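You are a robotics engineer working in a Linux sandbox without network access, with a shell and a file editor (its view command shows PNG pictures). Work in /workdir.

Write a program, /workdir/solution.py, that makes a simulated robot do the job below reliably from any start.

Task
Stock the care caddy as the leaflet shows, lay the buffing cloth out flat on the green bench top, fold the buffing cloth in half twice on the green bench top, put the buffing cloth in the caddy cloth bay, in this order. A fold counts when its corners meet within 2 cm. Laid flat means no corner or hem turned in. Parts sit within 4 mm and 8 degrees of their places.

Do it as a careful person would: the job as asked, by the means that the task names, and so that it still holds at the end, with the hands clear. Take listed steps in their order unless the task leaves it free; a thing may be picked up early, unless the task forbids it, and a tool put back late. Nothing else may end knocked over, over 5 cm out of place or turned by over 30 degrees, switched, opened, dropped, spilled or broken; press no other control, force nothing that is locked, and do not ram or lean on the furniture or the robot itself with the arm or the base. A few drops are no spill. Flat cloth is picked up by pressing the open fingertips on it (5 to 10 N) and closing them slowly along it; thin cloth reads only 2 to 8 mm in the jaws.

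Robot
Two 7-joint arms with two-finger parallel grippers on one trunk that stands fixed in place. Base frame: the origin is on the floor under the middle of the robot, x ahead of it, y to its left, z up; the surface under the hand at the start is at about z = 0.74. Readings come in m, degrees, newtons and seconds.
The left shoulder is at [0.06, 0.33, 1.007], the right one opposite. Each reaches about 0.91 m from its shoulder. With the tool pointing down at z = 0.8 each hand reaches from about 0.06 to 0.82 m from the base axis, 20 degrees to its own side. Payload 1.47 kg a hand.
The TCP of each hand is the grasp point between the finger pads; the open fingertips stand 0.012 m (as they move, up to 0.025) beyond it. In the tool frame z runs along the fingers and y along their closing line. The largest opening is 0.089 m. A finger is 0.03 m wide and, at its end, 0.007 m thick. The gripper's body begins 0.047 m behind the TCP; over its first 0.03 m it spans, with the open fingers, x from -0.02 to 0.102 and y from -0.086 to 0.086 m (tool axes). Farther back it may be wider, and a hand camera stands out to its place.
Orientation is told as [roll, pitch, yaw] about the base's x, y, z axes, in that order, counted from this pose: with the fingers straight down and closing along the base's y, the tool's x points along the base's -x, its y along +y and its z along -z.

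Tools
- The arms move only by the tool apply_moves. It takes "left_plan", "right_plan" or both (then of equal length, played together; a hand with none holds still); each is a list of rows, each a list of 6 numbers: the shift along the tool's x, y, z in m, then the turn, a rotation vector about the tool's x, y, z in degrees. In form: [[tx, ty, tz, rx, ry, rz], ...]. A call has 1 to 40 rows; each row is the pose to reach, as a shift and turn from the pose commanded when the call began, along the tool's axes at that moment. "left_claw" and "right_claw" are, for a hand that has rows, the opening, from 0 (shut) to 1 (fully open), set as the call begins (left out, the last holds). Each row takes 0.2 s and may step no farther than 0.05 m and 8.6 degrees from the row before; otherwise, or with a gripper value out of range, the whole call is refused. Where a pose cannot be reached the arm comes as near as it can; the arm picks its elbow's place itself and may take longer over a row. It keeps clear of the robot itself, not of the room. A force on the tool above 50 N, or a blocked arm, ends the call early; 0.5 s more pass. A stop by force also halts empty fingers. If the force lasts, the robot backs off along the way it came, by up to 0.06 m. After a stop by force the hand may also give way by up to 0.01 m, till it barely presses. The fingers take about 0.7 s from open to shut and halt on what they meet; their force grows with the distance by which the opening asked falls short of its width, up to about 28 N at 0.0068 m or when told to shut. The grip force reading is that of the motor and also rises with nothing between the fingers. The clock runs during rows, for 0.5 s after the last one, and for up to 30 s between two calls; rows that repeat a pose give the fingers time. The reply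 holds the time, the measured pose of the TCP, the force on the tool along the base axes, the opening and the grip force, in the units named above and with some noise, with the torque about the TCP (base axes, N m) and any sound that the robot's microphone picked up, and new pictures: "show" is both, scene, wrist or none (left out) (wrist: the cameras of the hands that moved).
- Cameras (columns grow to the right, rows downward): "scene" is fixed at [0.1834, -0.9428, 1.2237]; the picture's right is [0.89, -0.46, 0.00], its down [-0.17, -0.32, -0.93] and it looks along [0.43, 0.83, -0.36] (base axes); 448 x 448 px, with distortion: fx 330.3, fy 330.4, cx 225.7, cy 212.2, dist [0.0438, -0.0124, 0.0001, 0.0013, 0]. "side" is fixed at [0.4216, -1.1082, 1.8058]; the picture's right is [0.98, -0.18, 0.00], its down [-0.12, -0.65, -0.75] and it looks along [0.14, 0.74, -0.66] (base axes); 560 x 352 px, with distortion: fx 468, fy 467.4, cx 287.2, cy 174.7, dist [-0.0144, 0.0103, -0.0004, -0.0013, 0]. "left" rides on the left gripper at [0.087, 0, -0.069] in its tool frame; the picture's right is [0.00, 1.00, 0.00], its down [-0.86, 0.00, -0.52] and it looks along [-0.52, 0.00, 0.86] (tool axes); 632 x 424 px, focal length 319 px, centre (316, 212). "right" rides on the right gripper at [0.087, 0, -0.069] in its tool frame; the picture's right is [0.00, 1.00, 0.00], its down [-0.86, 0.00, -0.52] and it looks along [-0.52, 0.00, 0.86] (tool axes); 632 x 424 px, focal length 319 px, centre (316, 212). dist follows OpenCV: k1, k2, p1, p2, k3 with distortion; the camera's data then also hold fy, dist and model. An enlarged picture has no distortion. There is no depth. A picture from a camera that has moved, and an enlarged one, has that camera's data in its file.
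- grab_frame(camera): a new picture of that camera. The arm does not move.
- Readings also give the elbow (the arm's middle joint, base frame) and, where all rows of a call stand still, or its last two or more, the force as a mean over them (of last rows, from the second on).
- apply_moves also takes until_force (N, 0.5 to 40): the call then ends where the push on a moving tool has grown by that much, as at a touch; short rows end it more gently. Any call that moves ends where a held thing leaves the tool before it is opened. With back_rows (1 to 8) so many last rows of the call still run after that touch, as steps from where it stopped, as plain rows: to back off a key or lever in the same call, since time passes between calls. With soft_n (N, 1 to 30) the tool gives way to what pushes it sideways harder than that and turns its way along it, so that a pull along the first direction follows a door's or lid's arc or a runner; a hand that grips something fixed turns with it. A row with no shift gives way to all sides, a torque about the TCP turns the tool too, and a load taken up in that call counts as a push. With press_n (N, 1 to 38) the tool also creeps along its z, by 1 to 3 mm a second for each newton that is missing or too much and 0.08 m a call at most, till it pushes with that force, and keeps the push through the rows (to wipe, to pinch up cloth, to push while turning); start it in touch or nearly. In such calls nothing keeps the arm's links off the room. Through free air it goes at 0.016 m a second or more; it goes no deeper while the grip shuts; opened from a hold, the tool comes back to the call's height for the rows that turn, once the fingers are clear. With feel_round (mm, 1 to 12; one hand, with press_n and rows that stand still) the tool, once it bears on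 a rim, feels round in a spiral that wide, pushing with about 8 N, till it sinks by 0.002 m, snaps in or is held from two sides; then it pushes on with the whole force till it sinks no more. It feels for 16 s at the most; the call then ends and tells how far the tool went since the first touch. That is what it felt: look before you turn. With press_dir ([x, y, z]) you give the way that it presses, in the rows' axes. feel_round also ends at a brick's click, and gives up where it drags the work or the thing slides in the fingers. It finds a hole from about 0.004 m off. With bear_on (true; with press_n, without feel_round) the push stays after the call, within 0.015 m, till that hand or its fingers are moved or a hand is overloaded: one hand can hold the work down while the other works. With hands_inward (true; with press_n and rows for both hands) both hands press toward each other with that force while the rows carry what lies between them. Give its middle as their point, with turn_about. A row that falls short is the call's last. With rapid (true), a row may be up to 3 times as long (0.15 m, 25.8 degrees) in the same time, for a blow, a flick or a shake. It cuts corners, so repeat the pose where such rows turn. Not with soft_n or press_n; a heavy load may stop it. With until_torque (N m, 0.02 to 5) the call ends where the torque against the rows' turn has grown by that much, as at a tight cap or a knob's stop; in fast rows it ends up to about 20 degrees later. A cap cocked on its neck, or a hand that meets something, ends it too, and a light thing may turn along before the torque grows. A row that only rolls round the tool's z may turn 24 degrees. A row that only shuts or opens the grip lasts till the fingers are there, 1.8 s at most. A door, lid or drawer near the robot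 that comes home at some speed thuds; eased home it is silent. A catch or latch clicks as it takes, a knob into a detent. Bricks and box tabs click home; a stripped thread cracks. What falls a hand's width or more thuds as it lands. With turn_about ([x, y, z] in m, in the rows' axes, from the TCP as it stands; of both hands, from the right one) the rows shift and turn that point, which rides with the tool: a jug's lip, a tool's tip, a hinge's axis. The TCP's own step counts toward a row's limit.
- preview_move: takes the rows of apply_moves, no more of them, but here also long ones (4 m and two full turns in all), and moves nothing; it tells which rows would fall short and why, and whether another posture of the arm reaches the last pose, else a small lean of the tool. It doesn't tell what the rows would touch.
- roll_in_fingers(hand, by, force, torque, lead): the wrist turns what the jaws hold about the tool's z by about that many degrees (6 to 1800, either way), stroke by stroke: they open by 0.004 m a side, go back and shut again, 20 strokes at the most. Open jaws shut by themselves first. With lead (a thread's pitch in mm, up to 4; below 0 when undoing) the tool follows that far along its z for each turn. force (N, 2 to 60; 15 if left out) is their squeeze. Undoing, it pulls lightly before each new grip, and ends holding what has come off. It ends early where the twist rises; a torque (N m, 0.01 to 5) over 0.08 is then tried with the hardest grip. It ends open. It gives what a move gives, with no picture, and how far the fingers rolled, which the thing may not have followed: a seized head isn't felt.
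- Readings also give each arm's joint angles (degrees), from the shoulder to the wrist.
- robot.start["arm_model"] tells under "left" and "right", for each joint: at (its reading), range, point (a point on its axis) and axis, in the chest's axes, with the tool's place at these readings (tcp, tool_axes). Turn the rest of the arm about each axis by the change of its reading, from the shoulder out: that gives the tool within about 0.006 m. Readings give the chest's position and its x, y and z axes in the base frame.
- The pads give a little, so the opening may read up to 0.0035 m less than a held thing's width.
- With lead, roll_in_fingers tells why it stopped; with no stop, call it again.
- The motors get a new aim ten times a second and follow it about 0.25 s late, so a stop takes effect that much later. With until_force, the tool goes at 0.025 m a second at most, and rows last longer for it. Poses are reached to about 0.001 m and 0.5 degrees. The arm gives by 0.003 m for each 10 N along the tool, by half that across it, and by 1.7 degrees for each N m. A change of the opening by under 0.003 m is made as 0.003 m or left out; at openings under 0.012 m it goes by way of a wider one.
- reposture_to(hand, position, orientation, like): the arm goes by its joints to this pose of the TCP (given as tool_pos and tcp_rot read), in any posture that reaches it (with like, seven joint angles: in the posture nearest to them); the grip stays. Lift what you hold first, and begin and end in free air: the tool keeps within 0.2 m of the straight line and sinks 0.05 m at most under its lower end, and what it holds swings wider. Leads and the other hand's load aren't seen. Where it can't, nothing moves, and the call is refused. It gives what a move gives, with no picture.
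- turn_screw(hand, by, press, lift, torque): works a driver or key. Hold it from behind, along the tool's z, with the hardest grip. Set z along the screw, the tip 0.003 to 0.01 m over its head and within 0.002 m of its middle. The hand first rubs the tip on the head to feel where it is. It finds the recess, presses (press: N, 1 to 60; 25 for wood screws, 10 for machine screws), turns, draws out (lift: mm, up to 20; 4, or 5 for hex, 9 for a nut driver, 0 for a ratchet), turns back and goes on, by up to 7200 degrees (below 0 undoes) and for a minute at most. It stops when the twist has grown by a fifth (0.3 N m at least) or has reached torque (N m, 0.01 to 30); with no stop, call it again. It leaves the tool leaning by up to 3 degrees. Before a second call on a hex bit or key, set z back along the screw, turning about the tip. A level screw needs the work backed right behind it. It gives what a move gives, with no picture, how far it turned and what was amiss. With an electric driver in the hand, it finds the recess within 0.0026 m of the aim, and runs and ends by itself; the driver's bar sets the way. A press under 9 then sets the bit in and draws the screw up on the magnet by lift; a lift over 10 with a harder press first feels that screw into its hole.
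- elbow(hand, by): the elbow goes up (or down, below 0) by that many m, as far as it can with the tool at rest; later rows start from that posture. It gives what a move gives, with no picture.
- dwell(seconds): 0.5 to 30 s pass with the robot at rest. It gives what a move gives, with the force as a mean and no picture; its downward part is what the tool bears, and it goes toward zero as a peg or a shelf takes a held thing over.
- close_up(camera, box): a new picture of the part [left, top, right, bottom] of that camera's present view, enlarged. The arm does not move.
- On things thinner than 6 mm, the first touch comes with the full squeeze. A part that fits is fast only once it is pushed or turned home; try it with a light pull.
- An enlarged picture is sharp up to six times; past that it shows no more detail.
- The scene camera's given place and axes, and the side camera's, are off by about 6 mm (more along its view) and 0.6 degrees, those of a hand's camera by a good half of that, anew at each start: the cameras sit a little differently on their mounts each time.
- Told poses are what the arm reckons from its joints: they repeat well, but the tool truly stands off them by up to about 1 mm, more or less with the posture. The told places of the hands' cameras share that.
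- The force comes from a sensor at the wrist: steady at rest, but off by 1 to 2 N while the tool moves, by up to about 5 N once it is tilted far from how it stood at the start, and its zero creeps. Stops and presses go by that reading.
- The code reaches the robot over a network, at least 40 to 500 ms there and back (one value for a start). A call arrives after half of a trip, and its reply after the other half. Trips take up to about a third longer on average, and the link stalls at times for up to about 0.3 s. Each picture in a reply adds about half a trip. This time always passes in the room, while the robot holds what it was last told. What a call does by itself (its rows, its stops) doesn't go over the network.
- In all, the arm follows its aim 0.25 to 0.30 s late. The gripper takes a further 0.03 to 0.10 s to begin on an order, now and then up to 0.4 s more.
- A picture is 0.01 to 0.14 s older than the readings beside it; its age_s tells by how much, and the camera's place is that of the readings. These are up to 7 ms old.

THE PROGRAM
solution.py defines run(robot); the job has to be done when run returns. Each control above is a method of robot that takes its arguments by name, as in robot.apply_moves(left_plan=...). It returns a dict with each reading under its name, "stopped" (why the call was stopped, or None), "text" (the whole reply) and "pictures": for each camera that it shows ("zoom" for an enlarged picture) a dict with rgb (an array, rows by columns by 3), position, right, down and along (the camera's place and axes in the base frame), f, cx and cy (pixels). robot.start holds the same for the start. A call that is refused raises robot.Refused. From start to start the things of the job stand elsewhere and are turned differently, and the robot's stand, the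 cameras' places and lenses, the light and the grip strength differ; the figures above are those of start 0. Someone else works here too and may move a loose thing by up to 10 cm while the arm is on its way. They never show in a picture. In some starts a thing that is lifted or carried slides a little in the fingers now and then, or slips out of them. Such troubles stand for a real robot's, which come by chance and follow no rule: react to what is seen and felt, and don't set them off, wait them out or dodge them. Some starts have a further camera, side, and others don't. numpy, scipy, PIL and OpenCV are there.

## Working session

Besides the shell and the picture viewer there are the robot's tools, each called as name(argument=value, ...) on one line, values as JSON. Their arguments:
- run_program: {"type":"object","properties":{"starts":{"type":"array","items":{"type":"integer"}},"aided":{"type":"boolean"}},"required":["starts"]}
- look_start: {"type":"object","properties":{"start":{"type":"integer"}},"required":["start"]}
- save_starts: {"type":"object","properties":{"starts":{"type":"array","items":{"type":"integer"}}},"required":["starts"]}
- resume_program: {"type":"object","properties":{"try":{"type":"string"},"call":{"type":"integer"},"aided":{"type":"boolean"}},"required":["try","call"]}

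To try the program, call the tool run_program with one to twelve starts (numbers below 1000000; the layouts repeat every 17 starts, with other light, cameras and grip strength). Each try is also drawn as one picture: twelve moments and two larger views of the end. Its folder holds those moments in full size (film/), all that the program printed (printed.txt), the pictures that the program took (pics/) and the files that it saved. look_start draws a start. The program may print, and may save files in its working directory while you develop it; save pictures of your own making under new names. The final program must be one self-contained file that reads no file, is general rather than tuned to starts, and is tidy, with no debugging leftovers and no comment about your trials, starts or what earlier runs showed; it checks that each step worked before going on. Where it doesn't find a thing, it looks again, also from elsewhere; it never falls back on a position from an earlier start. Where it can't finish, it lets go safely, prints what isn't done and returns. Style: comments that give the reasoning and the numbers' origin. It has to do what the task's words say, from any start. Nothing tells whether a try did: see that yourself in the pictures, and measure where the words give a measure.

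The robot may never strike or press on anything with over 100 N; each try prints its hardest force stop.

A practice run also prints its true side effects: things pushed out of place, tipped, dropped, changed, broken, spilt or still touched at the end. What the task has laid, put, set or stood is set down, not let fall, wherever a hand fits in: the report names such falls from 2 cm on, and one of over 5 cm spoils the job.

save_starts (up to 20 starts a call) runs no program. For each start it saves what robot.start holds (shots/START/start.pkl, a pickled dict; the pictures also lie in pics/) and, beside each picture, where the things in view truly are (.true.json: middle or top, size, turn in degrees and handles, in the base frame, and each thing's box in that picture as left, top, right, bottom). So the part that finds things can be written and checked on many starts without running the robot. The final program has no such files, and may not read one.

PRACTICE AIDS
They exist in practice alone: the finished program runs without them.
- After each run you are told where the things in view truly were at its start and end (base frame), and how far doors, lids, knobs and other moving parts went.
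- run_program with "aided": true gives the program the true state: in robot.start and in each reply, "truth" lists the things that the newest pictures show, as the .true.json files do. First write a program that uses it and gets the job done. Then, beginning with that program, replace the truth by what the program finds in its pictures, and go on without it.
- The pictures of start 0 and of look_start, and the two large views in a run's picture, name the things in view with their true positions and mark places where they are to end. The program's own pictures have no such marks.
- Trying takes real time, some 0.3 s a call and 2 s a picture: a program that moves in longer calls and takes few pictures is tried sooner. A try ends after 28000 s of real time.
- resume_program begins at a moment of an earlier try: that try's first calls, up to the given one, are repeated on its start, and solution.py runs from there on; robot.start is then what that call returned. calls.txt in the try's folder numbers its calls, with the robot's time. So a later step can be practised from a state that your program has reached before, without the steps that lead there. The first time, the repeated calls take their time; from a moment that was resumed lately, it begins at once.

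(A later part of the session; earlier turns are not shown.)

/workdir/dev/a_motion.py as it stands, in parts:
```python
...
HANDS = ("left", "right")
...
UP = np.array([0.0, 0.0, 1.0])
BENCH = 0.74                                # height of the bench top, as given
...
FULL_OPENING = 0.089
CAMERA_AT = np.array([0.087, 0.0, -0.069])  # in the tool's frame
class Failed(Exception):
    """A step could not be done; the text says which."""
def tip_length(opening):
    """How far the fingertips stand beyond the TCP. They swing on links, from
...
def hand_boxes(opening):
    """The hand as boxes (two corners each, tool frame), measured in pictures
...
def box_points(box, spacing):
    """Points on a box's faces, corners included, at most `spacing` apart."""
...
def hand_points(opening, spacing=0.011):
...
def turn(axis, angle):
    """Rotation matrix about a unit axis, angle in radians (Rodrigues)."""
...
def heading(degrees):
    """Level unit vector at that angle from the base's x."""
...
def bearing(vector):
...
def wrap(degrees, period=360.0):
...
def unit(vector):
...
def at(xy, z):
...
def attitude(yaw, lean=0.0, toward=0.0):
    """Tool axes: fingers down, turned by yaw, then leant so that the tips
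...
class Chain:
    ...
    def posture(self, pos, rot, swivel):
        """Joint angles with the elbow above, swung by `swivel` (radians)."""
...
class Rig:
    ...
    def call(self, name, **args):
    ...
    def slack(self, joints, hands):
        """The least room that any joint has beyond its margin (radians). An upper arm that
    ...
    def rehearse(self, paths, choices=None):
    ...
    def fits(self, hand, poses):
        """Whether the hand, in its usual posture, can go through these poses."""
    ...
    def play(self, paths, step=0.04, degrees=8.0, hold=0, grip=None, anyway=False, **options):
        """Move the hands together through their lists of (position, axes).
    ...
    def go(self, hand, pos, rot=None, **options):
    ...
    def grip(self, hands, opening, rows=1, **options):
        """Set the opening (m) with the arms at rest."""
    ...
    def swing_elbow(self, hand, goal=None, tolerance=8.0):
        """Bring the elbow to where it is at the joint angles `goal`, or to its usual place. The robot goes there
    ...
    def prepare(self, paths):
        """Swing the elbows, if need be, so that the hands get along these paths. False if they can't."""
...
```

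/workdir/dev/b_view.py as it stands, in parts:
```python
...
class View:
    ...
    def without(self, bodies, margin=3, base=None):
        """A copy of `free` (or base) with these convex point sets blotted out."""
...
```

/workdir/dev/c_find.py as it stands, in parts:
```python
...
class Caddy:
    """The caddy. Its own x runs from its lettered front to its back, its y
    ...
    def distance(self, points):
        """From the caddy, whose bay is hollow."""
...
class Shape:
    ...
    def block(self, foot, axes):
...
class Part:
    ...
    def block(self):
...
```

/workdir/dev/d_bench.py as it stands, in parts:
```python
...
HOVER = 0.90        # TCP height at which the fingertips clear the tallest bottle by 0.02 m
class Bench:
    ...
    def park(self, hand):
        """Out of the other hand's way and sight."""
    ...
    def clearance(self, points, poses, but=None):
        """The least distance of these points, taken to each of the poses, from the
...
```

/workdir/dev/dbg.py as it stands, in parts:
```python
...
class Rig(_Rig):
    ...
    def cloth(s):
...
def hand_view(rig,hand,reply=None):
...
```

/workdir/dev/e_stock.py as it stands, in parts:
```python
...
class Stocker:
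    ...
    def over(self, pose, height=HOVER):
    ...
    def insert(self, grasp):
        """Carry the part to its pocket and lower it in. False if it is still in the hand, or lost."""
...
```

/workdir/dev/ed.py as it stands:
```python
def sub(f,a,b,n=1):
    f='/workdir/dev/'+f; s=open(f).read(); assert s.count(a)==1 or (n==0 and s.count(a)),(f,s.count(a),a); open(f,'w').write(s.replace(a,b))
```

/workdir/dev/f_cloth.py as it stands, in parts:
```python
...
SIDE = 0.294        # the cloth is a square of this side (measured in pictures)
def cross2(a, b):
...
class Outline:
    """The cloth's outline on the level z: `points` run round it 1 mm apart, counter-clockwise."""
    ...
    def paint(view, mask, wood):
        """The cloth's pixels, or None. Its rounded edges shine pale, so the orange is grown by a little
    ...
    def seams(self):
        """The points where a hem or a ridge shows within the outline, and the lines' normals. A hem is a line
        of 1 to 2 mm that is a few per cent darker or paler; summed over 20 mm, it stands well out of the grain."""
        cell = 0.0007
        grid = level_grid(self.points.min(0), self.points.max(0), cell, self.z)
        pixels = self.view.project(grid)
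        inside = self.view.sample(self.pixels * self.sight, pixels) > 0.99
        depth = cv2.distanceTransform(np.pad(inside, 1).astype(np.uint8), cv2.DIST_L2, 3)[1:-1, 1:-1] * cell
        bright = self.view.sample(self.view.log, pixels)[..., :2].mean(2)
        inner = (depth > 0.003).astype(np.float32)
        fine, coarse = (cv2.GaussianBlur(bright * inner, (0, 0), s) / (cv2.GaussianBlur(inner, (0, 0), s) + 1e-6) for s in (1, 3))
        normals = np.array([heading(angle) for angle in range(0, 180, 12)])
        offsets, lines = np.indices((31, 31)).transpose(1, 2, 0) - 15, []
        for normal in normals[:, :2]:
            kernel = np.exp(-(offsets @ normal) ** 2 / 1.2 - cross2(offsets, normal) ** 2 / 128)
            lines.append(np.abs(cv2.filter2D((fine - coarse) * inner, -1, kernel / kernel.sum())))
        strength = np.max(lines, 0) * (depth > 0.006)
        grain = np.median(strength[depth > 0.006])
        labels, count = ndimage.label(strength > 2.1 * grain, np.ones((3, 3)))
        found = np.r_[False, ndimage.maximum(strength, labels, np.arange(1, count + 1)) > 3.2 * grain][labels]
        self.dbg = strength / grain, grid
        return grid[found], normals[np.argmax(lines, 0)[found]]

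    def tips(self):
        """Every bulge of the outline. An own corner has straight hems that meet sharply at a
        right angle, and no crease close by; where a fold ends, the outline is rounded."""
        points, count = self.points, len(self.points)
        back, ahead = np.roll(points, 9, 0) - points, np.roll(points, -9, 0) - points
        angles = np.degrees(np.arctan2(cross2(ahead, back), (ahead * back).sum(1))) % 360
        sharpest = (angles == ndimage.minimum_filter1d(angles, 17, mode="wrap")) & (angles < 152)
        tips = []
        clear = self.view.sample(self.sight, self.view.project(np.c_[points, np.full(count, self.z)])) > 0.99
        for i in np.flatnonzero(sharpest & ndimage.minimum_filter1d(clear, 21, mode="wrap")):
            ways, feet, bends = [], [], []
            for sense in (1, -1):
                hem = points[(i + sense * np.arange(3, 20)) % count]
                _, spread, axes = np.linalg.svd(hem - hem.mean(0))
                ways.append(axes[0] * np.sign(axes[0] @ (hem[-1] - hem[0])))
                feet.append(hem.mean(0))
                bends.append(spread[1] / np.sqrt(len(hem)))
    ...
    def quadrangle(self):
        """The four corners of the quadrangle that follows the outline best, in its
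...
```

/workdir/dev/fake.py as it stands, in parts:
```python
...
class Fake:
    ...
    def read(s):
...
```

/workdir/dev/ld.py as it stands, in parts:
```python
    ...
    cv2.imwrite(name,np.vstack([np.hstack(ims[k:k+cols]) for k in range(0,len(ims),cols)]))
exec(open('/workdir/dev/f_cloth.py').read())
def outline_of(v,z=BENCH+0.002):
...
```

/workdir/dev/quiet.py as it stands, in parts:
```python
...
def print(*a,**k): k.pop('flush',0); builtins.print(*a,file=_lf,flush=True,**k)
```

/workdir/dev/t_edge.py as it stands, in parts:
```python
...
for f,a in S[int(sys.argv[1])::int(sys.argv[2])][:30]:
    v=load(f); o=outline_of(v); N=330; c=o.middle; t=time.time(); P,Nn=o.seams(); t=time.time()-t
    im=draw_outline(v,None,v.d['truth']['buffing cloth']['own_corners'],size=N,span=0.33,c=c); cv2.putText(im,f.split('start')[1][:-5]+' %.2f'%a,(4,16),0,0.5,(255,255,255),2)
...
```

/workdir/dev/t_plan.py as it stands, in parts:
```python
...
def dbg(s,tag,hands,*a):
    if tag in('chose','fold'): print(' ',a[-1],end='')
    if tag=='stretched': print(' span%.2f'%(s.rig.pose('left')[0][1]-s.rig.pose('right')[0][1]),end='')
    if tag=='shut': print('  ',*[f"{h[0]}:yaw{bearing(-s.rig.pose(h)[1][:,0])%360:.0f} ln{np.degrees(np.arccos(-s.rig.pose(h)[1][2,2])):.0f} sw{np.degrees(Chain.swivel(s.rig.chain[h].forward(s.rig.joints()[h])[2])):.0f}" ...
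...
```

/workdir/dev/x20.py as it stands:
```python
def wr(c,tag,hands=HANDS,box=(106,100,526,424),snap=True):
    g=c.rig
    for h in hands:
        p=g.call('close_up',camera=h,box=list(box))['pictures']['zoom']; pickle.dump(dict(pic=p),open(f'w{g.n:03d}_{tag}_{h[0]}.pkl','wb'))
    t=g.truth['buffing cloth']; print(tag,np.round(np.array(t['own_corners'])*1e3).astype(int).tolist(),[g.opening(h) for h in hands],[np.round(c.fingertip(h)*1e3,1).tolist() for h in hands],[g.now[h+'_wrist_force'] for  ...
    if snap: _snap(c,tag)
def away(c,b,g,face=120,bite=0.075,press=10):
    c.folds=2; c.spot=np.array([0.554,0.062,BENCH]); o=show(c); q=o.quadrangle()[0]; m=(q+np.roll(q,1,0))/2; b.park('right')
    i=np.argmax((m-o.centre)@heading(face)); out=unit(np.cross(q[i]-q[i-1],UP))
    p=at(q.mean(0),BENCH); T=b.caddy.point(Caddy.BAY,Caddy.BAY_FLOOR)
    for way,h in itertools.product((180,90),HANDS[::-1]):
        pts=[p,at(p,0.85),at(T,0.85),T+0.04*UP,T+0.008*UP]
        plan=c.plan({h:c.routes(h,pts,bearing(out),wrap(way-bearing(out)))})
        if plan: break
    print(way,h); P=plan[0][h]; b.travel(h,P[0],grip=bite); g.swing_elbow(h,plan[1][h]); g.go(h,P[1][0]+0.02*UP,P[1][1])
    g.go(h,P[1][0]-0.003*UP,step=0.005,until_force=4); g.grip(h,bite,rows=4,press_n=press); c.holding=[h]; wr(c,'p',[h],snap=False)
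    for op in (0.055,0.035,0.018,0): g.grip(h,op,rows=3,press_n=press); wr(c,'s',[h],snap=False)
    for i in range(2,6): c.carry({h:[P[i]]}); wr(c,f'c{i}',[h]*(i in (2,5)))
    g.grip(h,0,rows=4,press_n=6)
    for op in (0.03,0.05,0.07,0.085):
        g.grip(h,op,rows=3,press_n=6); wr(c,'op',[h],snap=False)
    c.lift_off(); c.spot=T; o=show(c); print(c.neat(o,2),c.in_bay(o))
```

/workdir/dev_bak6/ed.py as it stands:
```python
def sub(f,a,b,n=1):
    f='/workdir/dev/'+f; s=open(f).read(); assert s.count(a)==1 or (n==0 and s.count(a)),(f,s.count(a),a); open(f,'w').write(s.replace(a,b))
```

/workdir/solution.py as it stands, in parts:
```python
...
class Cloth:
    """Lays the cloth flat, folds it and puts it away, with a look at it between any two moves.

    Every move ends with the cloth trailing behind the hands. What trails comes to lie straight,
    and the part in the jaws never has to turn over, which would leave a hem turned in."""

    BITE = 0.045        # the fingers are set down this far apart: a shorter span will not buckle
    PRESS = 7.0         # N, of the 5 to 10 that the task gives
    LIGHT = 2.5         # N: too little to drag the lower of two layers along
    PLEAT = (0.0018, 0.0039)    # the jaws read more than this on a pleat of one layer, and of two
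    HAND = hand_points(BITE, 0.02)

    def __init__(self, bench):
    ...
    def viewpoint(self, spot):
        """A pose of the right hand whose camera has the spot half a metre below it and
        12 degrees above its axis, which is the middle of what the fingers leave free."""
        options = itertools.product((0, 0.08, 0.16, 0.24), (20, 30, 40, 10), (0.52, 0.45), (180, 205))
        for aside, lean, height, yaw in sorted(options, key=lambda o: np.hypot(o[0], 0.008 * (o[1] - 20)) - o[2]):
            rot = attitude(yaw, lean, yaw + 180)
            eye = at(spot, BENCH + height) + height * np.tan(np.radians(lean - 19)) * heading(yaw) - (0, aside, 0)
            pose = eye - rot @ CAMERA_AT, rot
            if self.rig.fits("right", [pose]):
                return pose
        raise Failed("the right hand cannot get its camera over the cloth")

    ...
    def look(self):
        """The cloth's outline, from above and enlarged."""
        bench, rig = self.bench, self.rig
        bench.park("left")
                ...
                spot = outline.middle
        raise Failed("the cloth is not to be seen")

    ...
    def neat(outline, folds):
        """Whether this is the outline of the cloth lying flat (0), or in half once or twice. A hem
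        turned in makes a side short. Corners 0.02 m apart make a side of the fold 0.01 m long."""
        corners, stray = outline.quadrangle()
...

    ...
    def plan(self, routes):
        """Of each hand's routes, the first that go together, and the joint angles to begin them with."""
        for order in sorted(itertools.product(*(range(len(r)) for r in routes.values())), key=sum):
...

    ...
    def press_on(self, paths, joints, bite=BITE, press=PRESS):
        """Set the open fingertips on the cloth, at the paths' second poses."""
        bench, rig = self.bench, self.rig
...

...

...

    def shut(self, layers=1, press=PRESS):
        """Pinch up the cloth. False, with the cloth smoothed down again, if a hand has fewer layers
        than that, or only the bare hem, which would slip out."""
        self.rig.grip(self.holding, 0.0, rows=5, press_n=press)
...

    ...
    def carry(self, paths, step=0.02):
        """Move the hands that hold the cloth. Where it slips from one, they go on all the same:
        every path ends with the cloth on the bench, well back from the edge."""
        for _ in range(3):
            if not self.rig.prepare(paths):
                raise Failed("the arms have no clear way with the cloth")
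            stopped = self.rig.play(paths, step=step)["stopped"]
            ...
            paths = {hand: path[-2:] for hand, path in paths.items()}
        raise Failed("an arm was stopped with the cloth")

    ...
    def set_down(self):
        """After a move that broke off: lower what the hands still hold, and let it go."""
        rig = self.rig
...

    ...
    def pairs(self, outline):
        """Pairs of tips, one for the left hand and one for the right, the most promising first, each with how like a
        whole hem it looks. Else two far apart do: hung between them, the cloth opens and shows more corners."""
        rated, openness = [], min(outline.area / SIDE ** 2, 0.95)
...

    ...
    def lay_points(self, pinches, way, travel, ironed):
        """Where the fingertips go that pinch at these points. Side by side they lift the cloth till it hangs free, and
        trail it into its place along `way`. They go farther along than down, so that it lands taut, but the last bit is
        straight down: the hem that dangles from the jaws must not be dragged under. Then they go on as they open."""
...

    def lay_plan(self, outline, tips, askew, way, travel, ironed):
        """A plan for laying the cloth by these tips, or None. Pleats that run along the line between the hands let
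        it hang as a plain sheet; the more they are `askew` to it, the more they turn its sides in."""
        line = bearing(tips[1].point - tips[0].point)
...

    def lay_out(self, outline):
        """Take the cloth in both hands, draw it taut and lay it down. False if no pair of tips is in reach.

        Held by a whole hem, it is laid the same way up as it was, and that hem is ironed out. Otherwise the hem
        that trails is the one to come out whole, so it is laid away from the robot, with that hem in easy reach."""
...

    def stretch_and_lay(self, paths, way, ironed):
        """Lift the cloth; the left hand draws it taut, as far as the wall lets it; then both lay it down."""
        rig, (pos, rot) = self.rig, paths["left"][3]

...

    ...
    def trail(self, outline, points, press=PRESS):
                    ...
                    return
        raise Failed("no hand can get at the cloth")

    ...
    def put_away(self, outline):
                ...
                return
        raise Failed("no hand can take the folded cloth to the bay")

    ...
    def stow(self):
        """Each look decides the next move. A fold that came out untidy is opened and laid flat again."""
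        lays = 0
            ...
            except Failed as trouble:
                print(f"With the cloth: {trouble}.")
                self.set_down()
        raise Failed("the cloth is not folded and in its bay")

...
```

```bash
cd /workdir && cat > dev/g_cloth.py <<'EOF'


# ---------------------------------------------------------------------------
# Handling the cloth
# ---------------------------------------------------------------------------
def fingertips(point, rot):
    """The hand's pose with its nearly shut fingertips at that point. When it leans,
    the tips (0.03 by 0.024 m) come lowest with one corner, so that goes there."""
    low = -np.sign(rot[2, 0]) * rot[:, 0]
    corner = at(min(0.011, 0.065 * abs(low[2])) * low, 0.014 * low[2] - 0.012 * abs(rot[2, 1]))
    return point - tip_length(0.01) * rot[:, 2] - corner, rot


class Cloth:
    """Lays the cloth flat, folds it and puts it away, with a look at it between any two moves.

    A pinch leaves a pleat in the jaws. So a hem is always carried over the rest of the cloth, which then trails
    behind the hands, and they go on when they have opened: the pleat unrolls forward, and no hem stays turned in."""

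    BITE = 0.045        # the fingers are set down this far apart: a much shorter span will not buckle
    PRESS = 7.0         # N, of the 5 to 10 that the task gives
    LIGHT = 2.5         # N: too little to drag the lower of two layers along
    PLEAT = (0.0018, 0.0039)    # the jaws read more than this on a pleat of one layer, and of two

    def __init__(self, bench):
        self.bench, self.rig = bench, bench.rig
        self.choose_place()
        self.spot = self.middle + (0.06, 0.03, 0)      # where to look for it first
        self.holding = []       # the hands that have it
        self.spent = []         # pairs of points by which it could not be taken
        self.wiped = []         # since it was last laid: where it was wiped, and its area before that
        self.folds = None       # how often it has been folded since it lay flat; None if it is in disorder
        self.spine = heading(180)       # the way that its last fold faces

    def choose_place(self):
        """The cloth's place is on the green top between the caddy and the wall, with room for a
        finger all round. `near` is the x of its near hem and `right` the y of its right one."""
        caddy, front = self.bench.caddy, self.bench.front
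        self.front = caddy.pose[0] - 0.25 if front is None else front
        self.near = max(self.front + 0.04, self.variant("near", 0.29))
        self.right = 0.05 + max(caddy.point((s * Caddy.HALF[0], Caddy.HALF[1]), 0)[1] for s in (1, -1))
        self.middle = np.array([self.near + SIDE / 2, self.right + SIDE / 2, BENCH])

    # -- seeing -------------------------------------------------------------------
    def viewpoint(self, spot):
        """A pose of the right hand whose camera has the spot half a metre below it and
        4 degrees above its axis, which is the middle of what the fingers leave free."""
        options = itertools.product((0, 0.08, 0.16, 0.24), (20, 30, 40, 10), (0.52, 0.45), (180, 205))
        for aside, lean, height, yaw in sorted(options, key=lambda o: np.hypot(o[0], 0.008 * (o[1] - 24)) - o[2]):
            rot = attitude(yaw, lean, yaw + 180)
            eye = at(spot, BENCH + height) + height * np.tan(np.radians(lean - 27)) * heading(yaw) - (0, aside, 0)
            pose = eye - rot @ CAMERA_AT, rot
            if self.rig.fits("right", [pose]):
                return pose
        raise Failed("the right hand cannot get its camera over the cloth")

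    def outline(self, view, z):
        pos, rot = self.rig.pose("left")
        hand = [pos + box_points(box, 0.05) @ rot.T for box in hand_boxes(self.rig.opening("left"))]
        mask = view.without(hand, base=self.bench.mask(view))
        pixels = Outline.paint(view, mask, view.without([self.bench.caddy.corners()], base=np.ones_like(mask)) == 0)
        return None if pixels is None else Outline(view, pixels, mask, z)

    def look(self):
        """The cloth's outline, from above and enlarged."""
        bench, rig = self.bench, self.rig
        bench.park("left")
        for spot in (self.spot, self.middle, self.middle + (0.1, 0.15, 0), self.middle + (0, -0.25, 0)):
            for last in (False, False, True):
                z = bench.caddy.height(spot) + (0.002, 0.004, 0.008)[self.folds or 0]      # the height of its edges
                bench.travel("right", self.viewpoint(spot), grip=FULL_OPENING, hold=1)
                view = hand_view(rig, "right")
                outline = self.outline(view, z)
                if outline is None:
                    break
                if outline.whole or last or np.linalg.norm((outline.middle - spot)[:2]) < 0.02:
                    self.spot = outline.middle
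                    rows, columns = np.nonzero(outline.pixels)
                    box = np.clip([columns.min() - 14, rows.min() - 14, columns.max() + 14, rows.max() + 14],
                                  0, view.rgb.shape[1::-1] * 2)
                    view = hand_view(rig, "right", rig.call("close_up", camera="right", box=box.tolist()))
                    return self.outline(view, z) or outline
                spot = outline.middle
        raise Failed("the cloth is not to be seen")

    @staticmethod
    def neat(outline, folds):
        """Whether this is the outline of the cloth lying flat (0), or in half once or twice. A hem
        turned in makes a side short. Corners 0.02 m apart make a side of the fold 0.01 m long."""
        corners, stray = outline.quadrangle()
        sides = np.linalg.norm(corners - np.roll(corners, 1, 0), axis=1)
        sizes = SIDE * np.array([(1, 1, 1, 1), (1, 0.5, 1, 0.5), (0.5, 0.5, 0.5, 0.5)][folds])
        off = min(np.abs(sides - np.roll(sizes, shift)).max() for shift in (0, 1))
        skew = abs(np.linalg.norm(corners[0] - corners[2]) - np.linalg.norm(corners[1] - corners[3]))
        return outline.whole and stray < (0.011, 0.016, 0.016)[folds] and off < (0.01, 0.014, 0.014)[folds] and skew < 0.02

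    # -- planning the hands' moves ----------------------------------------------------
    def reach(self, hand, point, yaw, opening, partner, least):
        """The pose with the fingertips at the point, leant as little as its reach and the room allow; or None. To press
        on the cloth both fingertips have to be level, so there it leans only about the closing line. With the
        other hand close by at the heading `partner`, the wrist leans away from it, by `least` degrees at least."""
        rig, outward = self.rig, at(point - self.rig.chain[hand].shoulder, 0)
        toward = bearing(outward) + 180 * (np.linalg.norm(outward) < 0.45) if partner is None else partner
        if point[2] < self.bench.caddy.height(point) + 0.003:
            toward = yaw + 180 * (abs(wrap(toward - yaw)) > 90)
        for lean in range(least, 41, 10):
            pose = fingertips(point, attitude(yaw, lean, toward))
            q = rig.chain[hand].posture(*pose, rig.SWIVELS[hand][0])
            if q is not None and rig.slack({hand: q}, [hand]) > 0.04 and q[3] > np.radians(36) and self.clear(pose, opening):
                return pose
        return None

    def routes(self, hand, points, closing, turned=0.0, openings=(BITE, 0.02), partner=None, least=0):
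        """Paths on which a hand comes down on the first point, to pinch along the heading `closing`, and then goes
        through the other points, turned by so many degrees. The openings are those at the first point and at the last.
        Its camera may face either way."""
        routes = []
        for yaw in sorted((closing + 90, closing - 90), key=lambda y: abs(wrap(y - 205))):
            poses = []
            for i, point in enumerate([at(points[0], HOVER - 0.04)] + points):
                if not poses or poses[-1] is not None:
                    by = turned * np.clip((i - 1) / 2, 0, 1)
                    opening = openings[0] if i < 2 else openings[1] if i == len(points) else 0.01
                    poses.append(self.reach(hand, point, yaw + by, opening, None if partner is None else partner + by, least))
            if poses[-1] is not None and points[0][0] > self.front + 0.005:
                routes.append(poses)
        return sorted(routes, key=lambda poses: round(poses[1][1][2, 2], 1))       # the more upright first

    def clear(self, pose, opening):
        hand, (pos, rot) = hand_points(opening, 0.02), pose
        # `fingertips` has reckoned with the length of the shut fingers.
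        pos = pos + (tip_length(0.01) - tip_length(opening)) * rot[:, 2]
        return (self.bench.clearance(hand, [(pos + 0.004 * UP, rot)]) > 0.002
                and all(block.distance(pos + hand @ rot.T).min() > 0.012 for block in self.rig.obstacles))

    def plan(self, routes):
        """Of each hand's routes, the first that go together, and the joint angles to begin them with."""
        for order in sorted(itertools.product(*(range(len(r)) for r in routes.values())), key=sum):
            paths = {hand: routes[hand][i] for hand, i in zip(routes, order)}
            joints = self.rig.rehearse(paths)
            if joints is not None:
                return paths, joints
        return None

    # -- making them ------------------------------------------------------------------
    def press_on(self, paths, joints, bite=BITE, press=PRESS):
        """Set the open fingertips on the cloth, at the paths' second poses."""
        bench, rig = self.bench, self.rig
        hands = [hand for hand in HANDS[::-1] if hand in paths]

        def bring(order):
            for hand in order:
                bench.travel(hand, paths[hand][0], grip=bite)
                rig.swing_elbow(hand, joints[hand])

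        try:
            bring(hands)
        except Failed:      # the hand that came first is in the other's way
            bench.park("right")
            bring(hands[::-1])
        short = tip_length(0.01) - tip_length(bite)
        for height, options in ((0.02, {"step": 0.03}), (0.003, {"step": 0.005, "until_force": 4})):
            rig.play({hand: [(paths[hand][1][0] + (height - short) * UP, paths[hand][1][1])] for hand in hands}, **options)
        self.holding = hands
        rig.grip(hands, bite, rows=4, press_n=press)

    def slide(self, ways, openings, press):
        """Go from the first of these openings through the others, pressing on the cloth. Each hand moves along
        its way by half of each change, so that one finger stays where it is and drags nothing along."""
        rig = self.rig
        for before, opening in zip(openings, openings[1:]):
            sink = (tip_length(before) - tip_length(opening)) * UP
            rig.play({hand: [(rig.pose(hand)[0] + abs(opening - before) / 2 * way - sink, rig.pose(hand)[1])]
                      for hand, way in ways.items()}, step=0.01, grip=opening, hold=1, anyway=True, press_n=press)

    def shut(self, layers=1, press=PRESS):
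        """Pinch up the cloth. False, with the cloth smoothed down again, if a hand has fewer layers
        than that, or only the bare hem, which would slip out."""
        self.rig.grip(self.holding, 0.0, rows=5, press_n=press)
        self.debug("shut", self.holding)
        empty = [hand for hand in self.holding if not self.held(layers, [hand])]
        if empty and press == self.LIGHT:
            for opening in (self.BITE, 0.0):
                self.rig.grip(empty, opening, rows=5, press_n=self.PRESS)
            self.debug("shut", self.holding)
        if self.held(layers):
            return True
        self.rig.grip(self.holding, self.BITE, rows=4, press_n=3)
        self.lift_off()
        return False

    def held(self, layers=1, hands=None):
        return all(self.rig.opening(hand) > self.PLEAT[layers - 1] for hand in hands or self.holding)

    def carry(self, paths, step=0.02):
        """Move the hands that hold the cloth. Where it slips from one, they go on all the same:
        every path ends with the cloth on the bench, well back from the edge."""
        for _ in range(3):
            if not self.rig.prepare(paths):
                raise Failed("the arms have no clear way with the cloth")
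            stopped = self.rig.play(paths, step=step)["stopped"]
            self.debug("carried", list(paths))
            if not stopped:
                return
            if self.held():
                break
            paths = {hand: path[-2:] for hand, path in paths.items()}
        raise Failed("an arm was stopped with the cloth")

    def unroll(self, paths):
        """Open a little, and go on to the paths' last poses: the finger that trails pushes the pleat over."""
        self.debug("laid", self.holding)
        self.rig.grip(self.holding, 0.02, rows=2)
        self.rig.play({hand: path[-1:] for hand, path in paths.items()}, step=0.01, anyway=True)
        self.lift_off()

    def lift_off(self):
        rig, hands, self.holding = self.rig, self.holding, []
        self.debug("open", hands)
        paths = {}
        for hand in hands:
            # A wrist at full stretch cannot rise; leaning the fingers outward brings it nearer.
            pos, rot = rig.pose(hand)
            lean = np.clip(np.radians(55) - rig.joints()[hand][3], 0, 0.2)
            paths[hand] = [(pos + 0.05 * UP, turn(unit(np.cross(pos - rig.chain[hand].shoulder, UP)), lean) @ rot)]
        rig.play(paths, step=0.02, anyway=True)
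        self.debug("up", hands)

    def set_down(self):
        """After a move that broke off: lower what the hands still hold, and let it go."""
        rig = self.rig
        for hand in self.holding:
            pos, rot = rig.pose(hand)
            path = {hand: [fingertips(at((max(pos[0], self.near + 0.03), pos[1]), self.bench.caddy.height(pos) + 0.02), rot)]}
            if path[hand][0][0][2] < pos[2] and rig.prepare(path):
                rig.play(path, step=0.02, until_force=8)
        if self.holding:
            rig.grip(self.holding, self.BITE, rows=2)
            self.lift_off()

    def fingertip(self, hand):
        pos, rot = self.rig.pose(hand)
        return pos + tip_length(0.01) * rot[:, 2]

    # -- laying it out flat -----------------------------------------------------------
    def pairs(self, outline):
        """Pairs of tips, one for the left hand and one for the right, the most promising first, each with how like a
        whole hem it looks. Else two far apart do: hung between them, the cloth opens and shows more corners."""
        rated, openness = [], min(outline.area / SIDE ** 2, 0.95)
        for a, b in itertools.permutations(outline.tips(), 2):
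            way, length = unit(b.point - a.point), np.linalg.norm(b.point - a.point)
            if way[1] > 0.15 or length < 0.16:
                continue
            angles = np.degrees(np.arccos(np.clip([a.inward @ way, -b.inward @ way], -1, 1)))
            angles *= np.sign(cross2(way, np.array([a.inward, b.inward]))) * np.sign(cross2(way, outline.centre - a.point))
            across = cross2(way, outline.points - a.point[:2])
            beyond = min(across.max(), -across.min())       # a hem has all of the cloth on one side
            hem = np.exp(-(max(abs(length - 0.28) - 0.02, 0) / 0.03) ** 2 - (((angles - 45) / 40) ** 2).sum() - (beyond / 0.05) ** 2)
            rating = (0.1 + a.merit) * (0.1 + b.merit) * (hem + 0.3 * (1 - openness) ** 2 * min(length / SIDE, 1) ** 3)
            tries = sum(max(np.linalg.norm(a.point - p), np.linalg.norm(b.point - q)) < 0.06 for p, q in self.spent)
            rated.append((rating * 0.4 ** tries * (1 - 0.3 * way[1]), a, b, hem))
        return [pair for _, *pair in sorted(rated, key=lambda r: -r[0])]

    def lay_points(self, pinches, way, travel):
        """Where the fingertips go that pinch at these points. Side by side they lift the cloth till it hangs free,
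        and trail it into its place along `way`. They go farther along than down, so that it lands taut."""
        left, right = pinches
        hanging = SIDE - self.BITE      # the rest is in the jaws
        start = at((self.near + (0 if way[0] > 0 else travel + 0.06), self.right + 0.02), BENCH + SIDE)
        end = start + travel * way
        stages = [start, at(start + 0.005 * way, BENCH + hanging + 0.01), at(end, BENCH + max(hanging - travel, 0) + 0.035),
                  at(end, BENCH + 0.016), at(end + self.variant("on", 0.075) * way, BENCH + 0.009)]
        span = np.linalg.norm(right - left) * heading(90)
        shift = start + span / 2 - (left + right) / 2
        return {hand: [point, at(point + 0.25 * shift, BENCH + 0.12)] + [stage + side * span for stage in stages]
                for hand, point, side in zip(HANDS, pinches, (1, 0))}

    def lay_plan(self, outline, tips, askew, way, travel):
        """A plan for laying the cloth by these tips, or None. Pleats that run along the line between the hands let
        it hang as a plain sheet; the more they are `askew` to it, the more they turn its sides in."""
        line = bearing(tips[1].point - tips[0].point)
        # An own corner tells how its hem runs.
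        twists = [(tip.merit > 0.3) * np.clip(wrap(bearing(tip.inward) - line - 45, 90), -30, 30) for tip in tips]
        closings = [line + np.copysign(90 - askew, wrap(bearing(tip.inward) - line, 180)) + twist for tip, twist in zip(tips, twists)]
        pinches = [outline.bite(tip.point, closing, self.BITE) for tip, closing in zip(tips, closings)]
        if any(point is None for point in pinches):
            return None
        points = self.lay_points([at(point, BENCH) for point in pinches], way, travel)
        close = np.linalg.norm(pinches[1] - pinches[0]) < 0.215 and askew == 0      # upright, the wrists need that much
        routes = {}
        for hand, closing, twist, partner in zip(HANDS[::-1], closings[::-1], twists[::-1], (line + 180, line)):
            lean = {"partner": partner + twist, "least": 10} if close else {}
            routes[hand] = self.routes(hand, points[hand], closing, wrap(-90 - line) - twist, **lean)
            if not routes[hand]:
                return None
        return self.plan(routes)

    def lay_out(self, outline):
        """Take the cloth in both hands, draw it taut and lay it down. False if no pair of tips is in reach.
        A hem is carried over the rest. Any other pair goes away from the robot: what trails
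        is most likely to come out whole, and so lies in easy reach."""
        for a, b, hem in self.pairs(outline)[:12]:
            far = hem > 0.1 and cross2(b.point - a.point, outline.centre - a.point) < 0
            for askew, travel in itertools.product((0, 45, 90), (0.25, 0.21, 0.17)):
                plan = self.lay_plan(outline, (a, b), askew, heading(180 * far), travel)
                if plan is not None:
                    self.debug("chose", [], a.point, b.point, (a.merit, b.merit, hem), (askew / 1e3, (1 - 2 * far) / 1e3, travel, 0))
                    # Where it lies double, a light pinch may get the top layer alone, and the rest falls open.
                    press = self.LIGHT if outline.area < 0.6 * SIDE ** 2 else self.PRESS
                    self.press_on(*plan, press=press)
                    if self.shut(press=press):
                        self.stretch_and_lay(plan[0])
                    else:
                        self.spent.append((a.point, b.point))
                    return True
        return False

    def stretch_and_lay(self, paths):
        """Lift the cloth; the left hand draws it taut, as far as the wall lets it; then both lay it down."""
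        rig, (pos, rot) = self.rig, paths["left"][3]
        self.spot, self.spent, self.wiped = self.middle, [], []

        def widened(by):
            return {"left": [(p + (0, by, 0), r) for p, r in paths["left"][3:]], "right": paths["right"][3:]}

        def possible(paths):
            return all(self.clear(pose, 0.02) for pose in paths["left"][-3:]) and rig.rehearse(paths, choices=3)

        self.carry({hand: path[2:4] for hand, path in paths.items()}, step=0.03)
        most = min(1.3 * SIDE - (pos[1] - paths["right"][3][0][1]), 0.2)
        most = next((by for by in np.arange(most, 0, -0.02) if possible(widened(by))), 0.0)
        if most and self.held() and rig.prepare({"left": widened(most)["left"][:1]}):
            rig.go("left", pos + (0, most, 0), rot, step=0.005, until_force=2.0)
        self.debug("stretched", HANDS)
        # Eased by 4 mm, the hem lands straight but not under strain.
        paths = widened(max(rig.pose("left")[0][1] - pos[1] - 0.004, 0))
        self.carry({hand: path[:-2] for hand, path in paths.items()}, step=0.03)
        self.carry({hand: path[-2:-1] for hand, path in paths.items()})
        self.unroll(paths)

    def wipe(self, outline):
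        """Wipe out what hems show turned in, two at once if both hands get there. One finger holds the cloth
        down; the other goes outward as the hand opens, meets the hem and pushes it over. That draws ridges
        out too. A place is wiped again only if the cloth has grown since. False if nothing is left to try."""
        flaps = [(point, way) for point, way in outline.flaps()
                 if all(np.linalg.norm(point - place) > 0.05 or outline.area > area + 0.02 * SIDE ** 2 for place, area in self.wiped)]
        options = [dict(zip(HANDS, pair)) for pair in itertools.permutations(flaps[:4], 2) if pair[0][0][1] > pair[1][0][1] + 0.17]
        options += [{hand: flap} for flap in flaps for hand in HANDS[::-1]]
        openings = (0.013, 0.033, 0.052, 0.068, 0.08, FULL_OPENING)
        for aside, strokes in itertools.product((0, 35, -35), options):
            routes = {hand: self.routes(hand, [at(point + by * heading(way + aside), BENCH) for by in (0, 0.038)], way + aside,
                                        openings=(openings[0], openings[-1])) for hand, (point, way) in strokes.items()}
            if "right" not in strokes and routes["left"]:
                self.bench.park("right")
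            plan = self.plan(routes)
            if plan is not None:
                self.debug("wipe", [], *[(*point[:2], (way + aside) / 1e3) for point, way in strokes.values()])
                self.wiped += [(point, outline.area) for point, _ in strokes.values()]
                ways = {hand: heading(way + aside) for hand, (_, way) in strokes.items()}
                # Tipped a little, the finger that holds bears more than the one that wipes.
                paths = {hand: [(pos, turn(np.cross(ways[hand], UP), np.radians(0.7)) @ rot) for pos, rot in path]
                         for hand, path in plan[0].items()}
                self.press_on(paths, plan[1], bite=openings[0], press=5)
                self.slide(ways, openings, press=5)
                self.lift_off()
                return True
        return False

    def trail(self, outline):
        """With one hand, lift the cloth by a corner and trail it across its place. Once it
        lies drawn out between two corners, the other two are somewhere at its widest."""
        self.bench.park("right")
        tips = sorted(outline.tips(), key=lambda t: -np.linalg.norm(t.point - outline.centre) - 0.05 * t.merit)
        places = [tip.point for tip in tips] + [outline.centre]
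        along, across = np.linalg.svd(outline.points - outline.centre[:2], full_matrices=False)[2] @ (outline.points - outline.centre[:2]).T
        if np.ptp(along) > 1.05 * SIDE:
            places.insert(0, at(outline.points[np.argmax(np.abs(across) - 0.3 * np.abs(along))], outline.z))
        ends = [self.middle + (0, side * 0.13, 0) for side in (-1, 1)]
        for place, closing in itertools.product(places, (90, 0, 45, 135)):
            point = outline.bite(place, closing, self.BITE)
            for hand, (start, end) in zip(HANDS, (ends, ends[::-1])) if point is not None else ():
                point[2] = self.bench.caddy.height(point)
                stages = [point, at(point, BENCH + 0.2), at(start, BENCH + 0.33), at(end, BENCH + 0.016),
                          at(end + 0.04 * unit(end - start), BENCH + 0.012)]
                plan = self.plan({hand: self.routes(hand, stages, closing, wrap(90 - closing, 180))})
                if plan is not None:
                    self.debug("trail", [], point)
                    self.press_on(*plan, press=self.LIGHT)
                    if self.shut(press=self.LIGHT):
                        self.spot, self.spent, self.wiped = self.middle, [], []
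                        self.carry({hand: plan[0][hand][2:-1]}, step=0.03)
                        self.unroll(plan[0])
                    return
        raise Failed("no hand can get at the cloth")

    # -- folding and putting away -------------------------------------------------------
    @staticmethod
    def fold_points(hem, target, taken, bite):
        """Where the fingertips go that take so much of the cloth at `hem` and lay it on `target`. Rising and
        sinking at 45 degrees, they neither drag the half that lies nor leave the other one slack."""
        way = unit(target - hem)
        start, end = at(hem + taken * way, BENCH), at(target - taken * way, BENCH)
        rise = 0.357 * np.linalg.norm(end - start) * UP
        return [start - bite / 2 * way, start + 0.35 * (end - start) + rise, start + 0.65 * (end - start) + rise,
                end + 0.012 * UP, end + (taken + 0.02) * way + 0.008 * UP]

    def fold(self, outline):
        """Carry one hem over to the one opposite. For the first fold each hand pinches it near a corner. For the
        second one hand is enough; to get both layers, its outer finger stands beside them and scoops them up."""
        corners = outline.quadrangle()[0]
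        hems = [(corners[i], corners[i - 1], corners[i - 3], corners[i - 2]) for i in range(4)]     # its ends, and theirs
        if self.folds == 0:
            taken, bite = self.variant("take1", (0.045, 0.04))
            hems = sorted(hems, key=lambda h: -abs(h[2][0] - h[0][0]) - 0.1 * (h[2][0] - h[0][0]))
            options = [(hem, dict(zip(HANDS[::1 if hem[0][1] > hem[1][1] else -1], (0.07, 0.93)))) for hem in hems]
        else:
            taken, bite = self.variant("take2", (0.035, 0.043))
            hems = sorted(sorted(hems, key=lambda h: np.linalg.norm(h[1] - h[0]))[:2], key=lambda h: -h[0][1])
            options = [(hem, {hand: 0.5}) for hem in hems for hand in HANDS]
        for (a, b, c, d), shares in options:
            way = unit(c + d - a - b)
            routes = {hand: self.routes(hand, self.fold_points(a + s * (b - a), c + s * (d - c), taken, bite), bearing(way))
                      for hand, s in shares.items()}
            if "right" not in shares and routes["left"]:
                self.bench.park("right")
            plan = self.plan(routes)
            if plan is not None:
                self.debug("fold", [], (bearing(way) / 1e3, len(shares) / 1e3))
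                press = 5 if self.folds else self.PRESS
                self.press_on(*plan, bite=bite, press=press)
                self.slide(dict.fromkeys(shares, way), np.linspace(bite, 0, 5), press)
                if self.shut(self.folds + 1, press):
                    self.folds, self.spine, self.wiped = self.folds + 1, -way, []
                    self.spot = (a + b + 3 * c + 3 * d) / 8
                    self.carry({hand: path[2:-1] for hand, path in plan[0].items()})
                    self.unroll(plan[0])
                return
        raise Failed("the hands cannot get at a hem to fold the cloth by")

    def put_away(self, outline):
        """Take the folded cloth to the bay. A wide, firm pinch along its last fold gets all four layers. It is set
        toward the hems, so that these stick out too little to be tucked under; the fold hangs lower, and lands trailing."""
        bench, rig, bite, press, offset = self.bench, self.rig, 0.075, 10, self.variant("offset", 0.017)
        corners = outline.quadrangle()[0]
        i = np.argmax((corners + np.roll(corners, 1, 0)) @ self.spine)
        inward = unit(np.cross(UP, corners[i] - corners[i - 1]))
        point, target = at(corners.mean(0) + offset * inward, BENCH), bench.caddy.point(Caddy.BAY, Caddy.BAY_FLOOR)
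        for angle, hand in itertools.product(np.degrees(bench.caddy.pose[2]) + np.array([180, 0, 90, 270]), HANDS[::-1]):
            way = heading(angle)
            end = target + offset * way
            points = [point, at(point, BENCH + 0.11), at(end - 0.04 * way, BENCH + 0.11),
                      end - 0.04 * way + 0.055 * UP, end + 0.022 * UP, end]
            routes = self.routes(hand, points, bearing(inward), wrap(angle - bearing(inward)), (bite, 0.085))
            if hand == "left" and routes:
                bench.park("right")
            plan = self.plan({hand: routes})
            if plan is not None:
                self.debug("away", [], (angle / 1e3, (hand == "left") / 1e3))
                path = plan[0][hand]
                self.press_on(*plan, bite=bite, press=press)
                for opening in (0.055, 0.035, 0.018):
                    rig.grip(hand, opening, rows=3, press_n=press)
                if self.shut(layers=2, press=press):
                    self.spine, self.spot = -way, target
                    self.carry({hand: path[2:-1] + [(path[-1][0] + 0.008 * UP, path[-1][1])]})
                    # Opening under pressure, the fingers draw the pleat out flat again.
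                    for opening in (0.0, 0.03, 0.05, 0.07, 0.085):
                        rig.grip(hand, opening, rows=4, press_n=6)
                    self.lift_off()
                return
        raise Failed("no hand can take the folded cloth to the bay")

    def in_bay(self, outline):
        caddy = self.bench.caddy
        local = (np.c_[outline.points, np.zeros(len(outline.points))] - caddy.point(Caddy.BAY, 0)) @ turn(UP, caddy.pose[2])
        return np.abs(local).max() < Caddy.BAY_HALF + 0.002

    # -- the whole of it ----------------------------------------------------------------
    def stow(self):
        """Each look decides the next move. A fold that came out untidy is opened and laid flat again."""
        areas = []      # since one hand last stirred it up
        for _ in range(self.variant("rounds", 60)):
            try:
                outline = self.look()
                folds = self.folds or 0
                self.debug("sides", [], outline)
                if self.neat(outline, folds):
                    self.folds, areas = folds, []
                    if folds == 2 and self.in_bay(outline):
                        return
                    (self.put_away if folds == 2 else self.fold)(outline)
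                elif not (outline.area > 0.72 * SIDE ** 2 / 2 ** folds and self.wipe(outline)):
                    self.folds = None
                    areas.append(outline.area / SIDE ** 2)
                    # Where two hands get nowhere, one hand stirs it up for them.
                    stuck = len(areas) > 2 and max(areas[-2:]) < min(max(areas[:-2]) + 0.05, 0.6)
                    if stuck or not self.lay_out(outline):
                        areas = []
                        self.trail(outline)
            except (Failed, self.rig.robot.Refused) as trouble:
                print(f"With the cloth: {trouble}.")
                self.set_down()
        raise Failed("the cloth is not folded and in its bay")
EOF
python3 - <<'EOF'
exec(open('/workdir/dev/ed.py').read())
sub('f_cloth.py','''        """The points where a hem or a ridge shows within the outline, and the lines' normals. A hem is a line
        of 1 to 2 mm that is a few per cent darker or paler; summed over 20 mm, it stands well out of the grain."""''',
'''        """The points (0.7 mm apart) where a hem or a ridge shows within the outline. A hem is a line of 1 to 2 mm
        that is a few per cent darker or paler; summed over 20 mm, it stands well out of the grain."""''')
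sub('f_cloth.py','''        self.dbg = strength / grain, grid
        return grid[found], normals[np.argmax(lines, 0)[found]]
''','''        return grid[found]

    def flaps(self):
        """Where a hem may lie turned in, the likeliest first: near each corner and the middle of each side, a point
        0.018 m within the seams there (room for two fingertips), and the heading outward across them."""
        seams, flaps = self.seams(), []
        corners = np.c_[cv2.boxPoints(cv2.minAreaRect(self.points.astype(np.float32))), np.full(4, self.z)]
        for site, radius in [(c, 0.1) for c in corners] + [(m, 0.075) for m in (corners + np.roll(corners, 1, 0)) / 2]:
            near = seams[np.linalg.norm(seams - site, axis=1) < radius]
            if len(near) > 200:
                middle = near.mean(0)
                along, way = np.linalg.svd(near - middle, full_matrices=False)[2][:2]
                way *= np.sign(way @ (middle - self.centre))
                lane = near[np.abs((near - middle) @ along) < 0.018] - middle
                if len(lane):
                    flaps.append((len(near) * radius ** 3, middle + (np.percentile(lane @ way, 3) - 0.018) * way, bearing(way)))
        return [flap for _, *flap in sorted(flaps, key=lambda f: -f[0])]
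''')
sub('t_edge.py','P,Nn=o.seams()','P=o.seams()')
EOF
grep -n "def height" -A14 dev/c_find.py; grep -n "class Leaflet" -A50 dev/c_find.py | head -70; python3 dev/t_edge.py 1 4
```

```text
116:    def height(self, points):
117-        """The level of what lies under these points: the bench, the caddy's top or its bay."""
118-        local = ((points - self.point((0, 0), 0)) @ self.axes())[..., :2]
119-        return np.where((np.abs(local - self.BAY) < self.BAY_HALF).all(-1), self.BAY_FLOOR,
120-                        np.where((np.abs(local) < self.HALF).all(-1), self.TOP, BENCH))
121-
122-    def distance(self, points):
123-        """From the caddy, whose bay is hollow."""
124-        solid = Block(self.point((0, 0), BENCH), self.axes(), (*self.HALF, self.TOP - BENCH))
125-        local = ((points - self.point(self.BAY, 0)) @ self.axes())
126-        hollow = np.minimum(self.BAY_HALF - np.abs(local[..., :2]).max(-1), local[..., 2] - self.BAY_FLOOR)
127-        return np.maximum(solid.distance(points), hollow)
128-
129-    @classmethod
130-    def rectangle(cls, x, y, a, b, spacing):
45:class Leaflet:
46-    """The leaflet, an A3 board that leans back. It is only an obstacle here;
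47-    its pose is that of the middle of its foot, x pointing behind it."""
48-
49-    WIDTH, LENGTH, LEAN = 0.42, 0.297, np.radians(27.0)
50-    SLOPE = np.array([np.sin(LEAN), 0.0, np.cos(LEAN)])
51-
52-    @classmethod
53-    def spots(cls, across, up):
54-        return np.array([at((0, a), BENCH) + u * cls.SLOPE for a in across for u in up])
55-
56-    @classmethod
57-    def find(cls, views):
58-        """Its blank margins are white, and what shows round its foot is not."""
59-        edge, along = cls.WIDTH / 2, np.linspace(-0.2, 0.2, 17)
60-        white = [cls.spots(along, [0.008]), cls.spots(along[::2], [0.05, 0.1]),
61-                 cls.spots([edge - 0.006, 0.006 - edge], np.linspace(0.01, 0.15, 6))]
62-        around = [cls.spots(along, [0.0]) - (0.008, 0, 0),
63-                  np.array([(x, s * (edge + 0.014), BENCH) for x in (0.0, 0.01, 0.02) for s in (1, -1)])]
64-
65-        def score(poses):
66-            total = 0
67-            for view in views:
68-                paper = view.paint("paper")
69-                inside = [share(view, paper, placed(poses, p), 0.5) for p in white]
70-                outside = [share(view, view.free - paper, placed(poses, p), 0.5) for p in around]
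71-                total += inside[0] * outside[0] * (1 + inside[1] + inside[2] + outside[1]) / 4
72-            return total
73-
74-        grid = level_grid((0.4, -0.5), (1.0, 0.7), 0.008, BENCH)[:, ::3].reshape(-1, 3)
75-        near = np.zeros(len(grid), bool)
76-        for view in views:
77-            rim = cv2.morphologyEx(view.paint("paper"), cv2.MORPH_GRADIENT, np.ones((5, 5)))
78-            near |= view.sample(rim, view.project(grid)) > 0
79-        pose, value = best_pose(score, level_poses(grid[near], range(-45, 46, 3)), (0.004, 0.016, 0.03))
80-        return pose if value > 0.5 else None
81-
82-    @classmethod
83-    def blocks(cls, pose):
84-        """The board and the prop behind it, which stands 0.193 m deep."""
85-        axes, foot = turn(UP, pose[2]), at(pose, BENCH)
86-        board = Block(foot + axes @ cls.SLOPE * cls.LENGTH / 2, axes @ turn((0, 1, 0), cls.LEAN),
87-                      (0.003, cls.WIDTH / 2 + 0.005, cls.LENGTH / 2))
88-        prop = Block(foot + axes @ (0.145, 0, 0.09), axes, (0.05, cls.WIDTH / 2, 0.09))
89-        return [board, prop]
90-
91-
92-class Caddy:
93-    """The caddy. Its own x runs from its lettered front to its back, its y
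94-    from the pockets to the cloth bay; the pose is x, y and yaw of its middle."""
95-
0.09019017219543457
```

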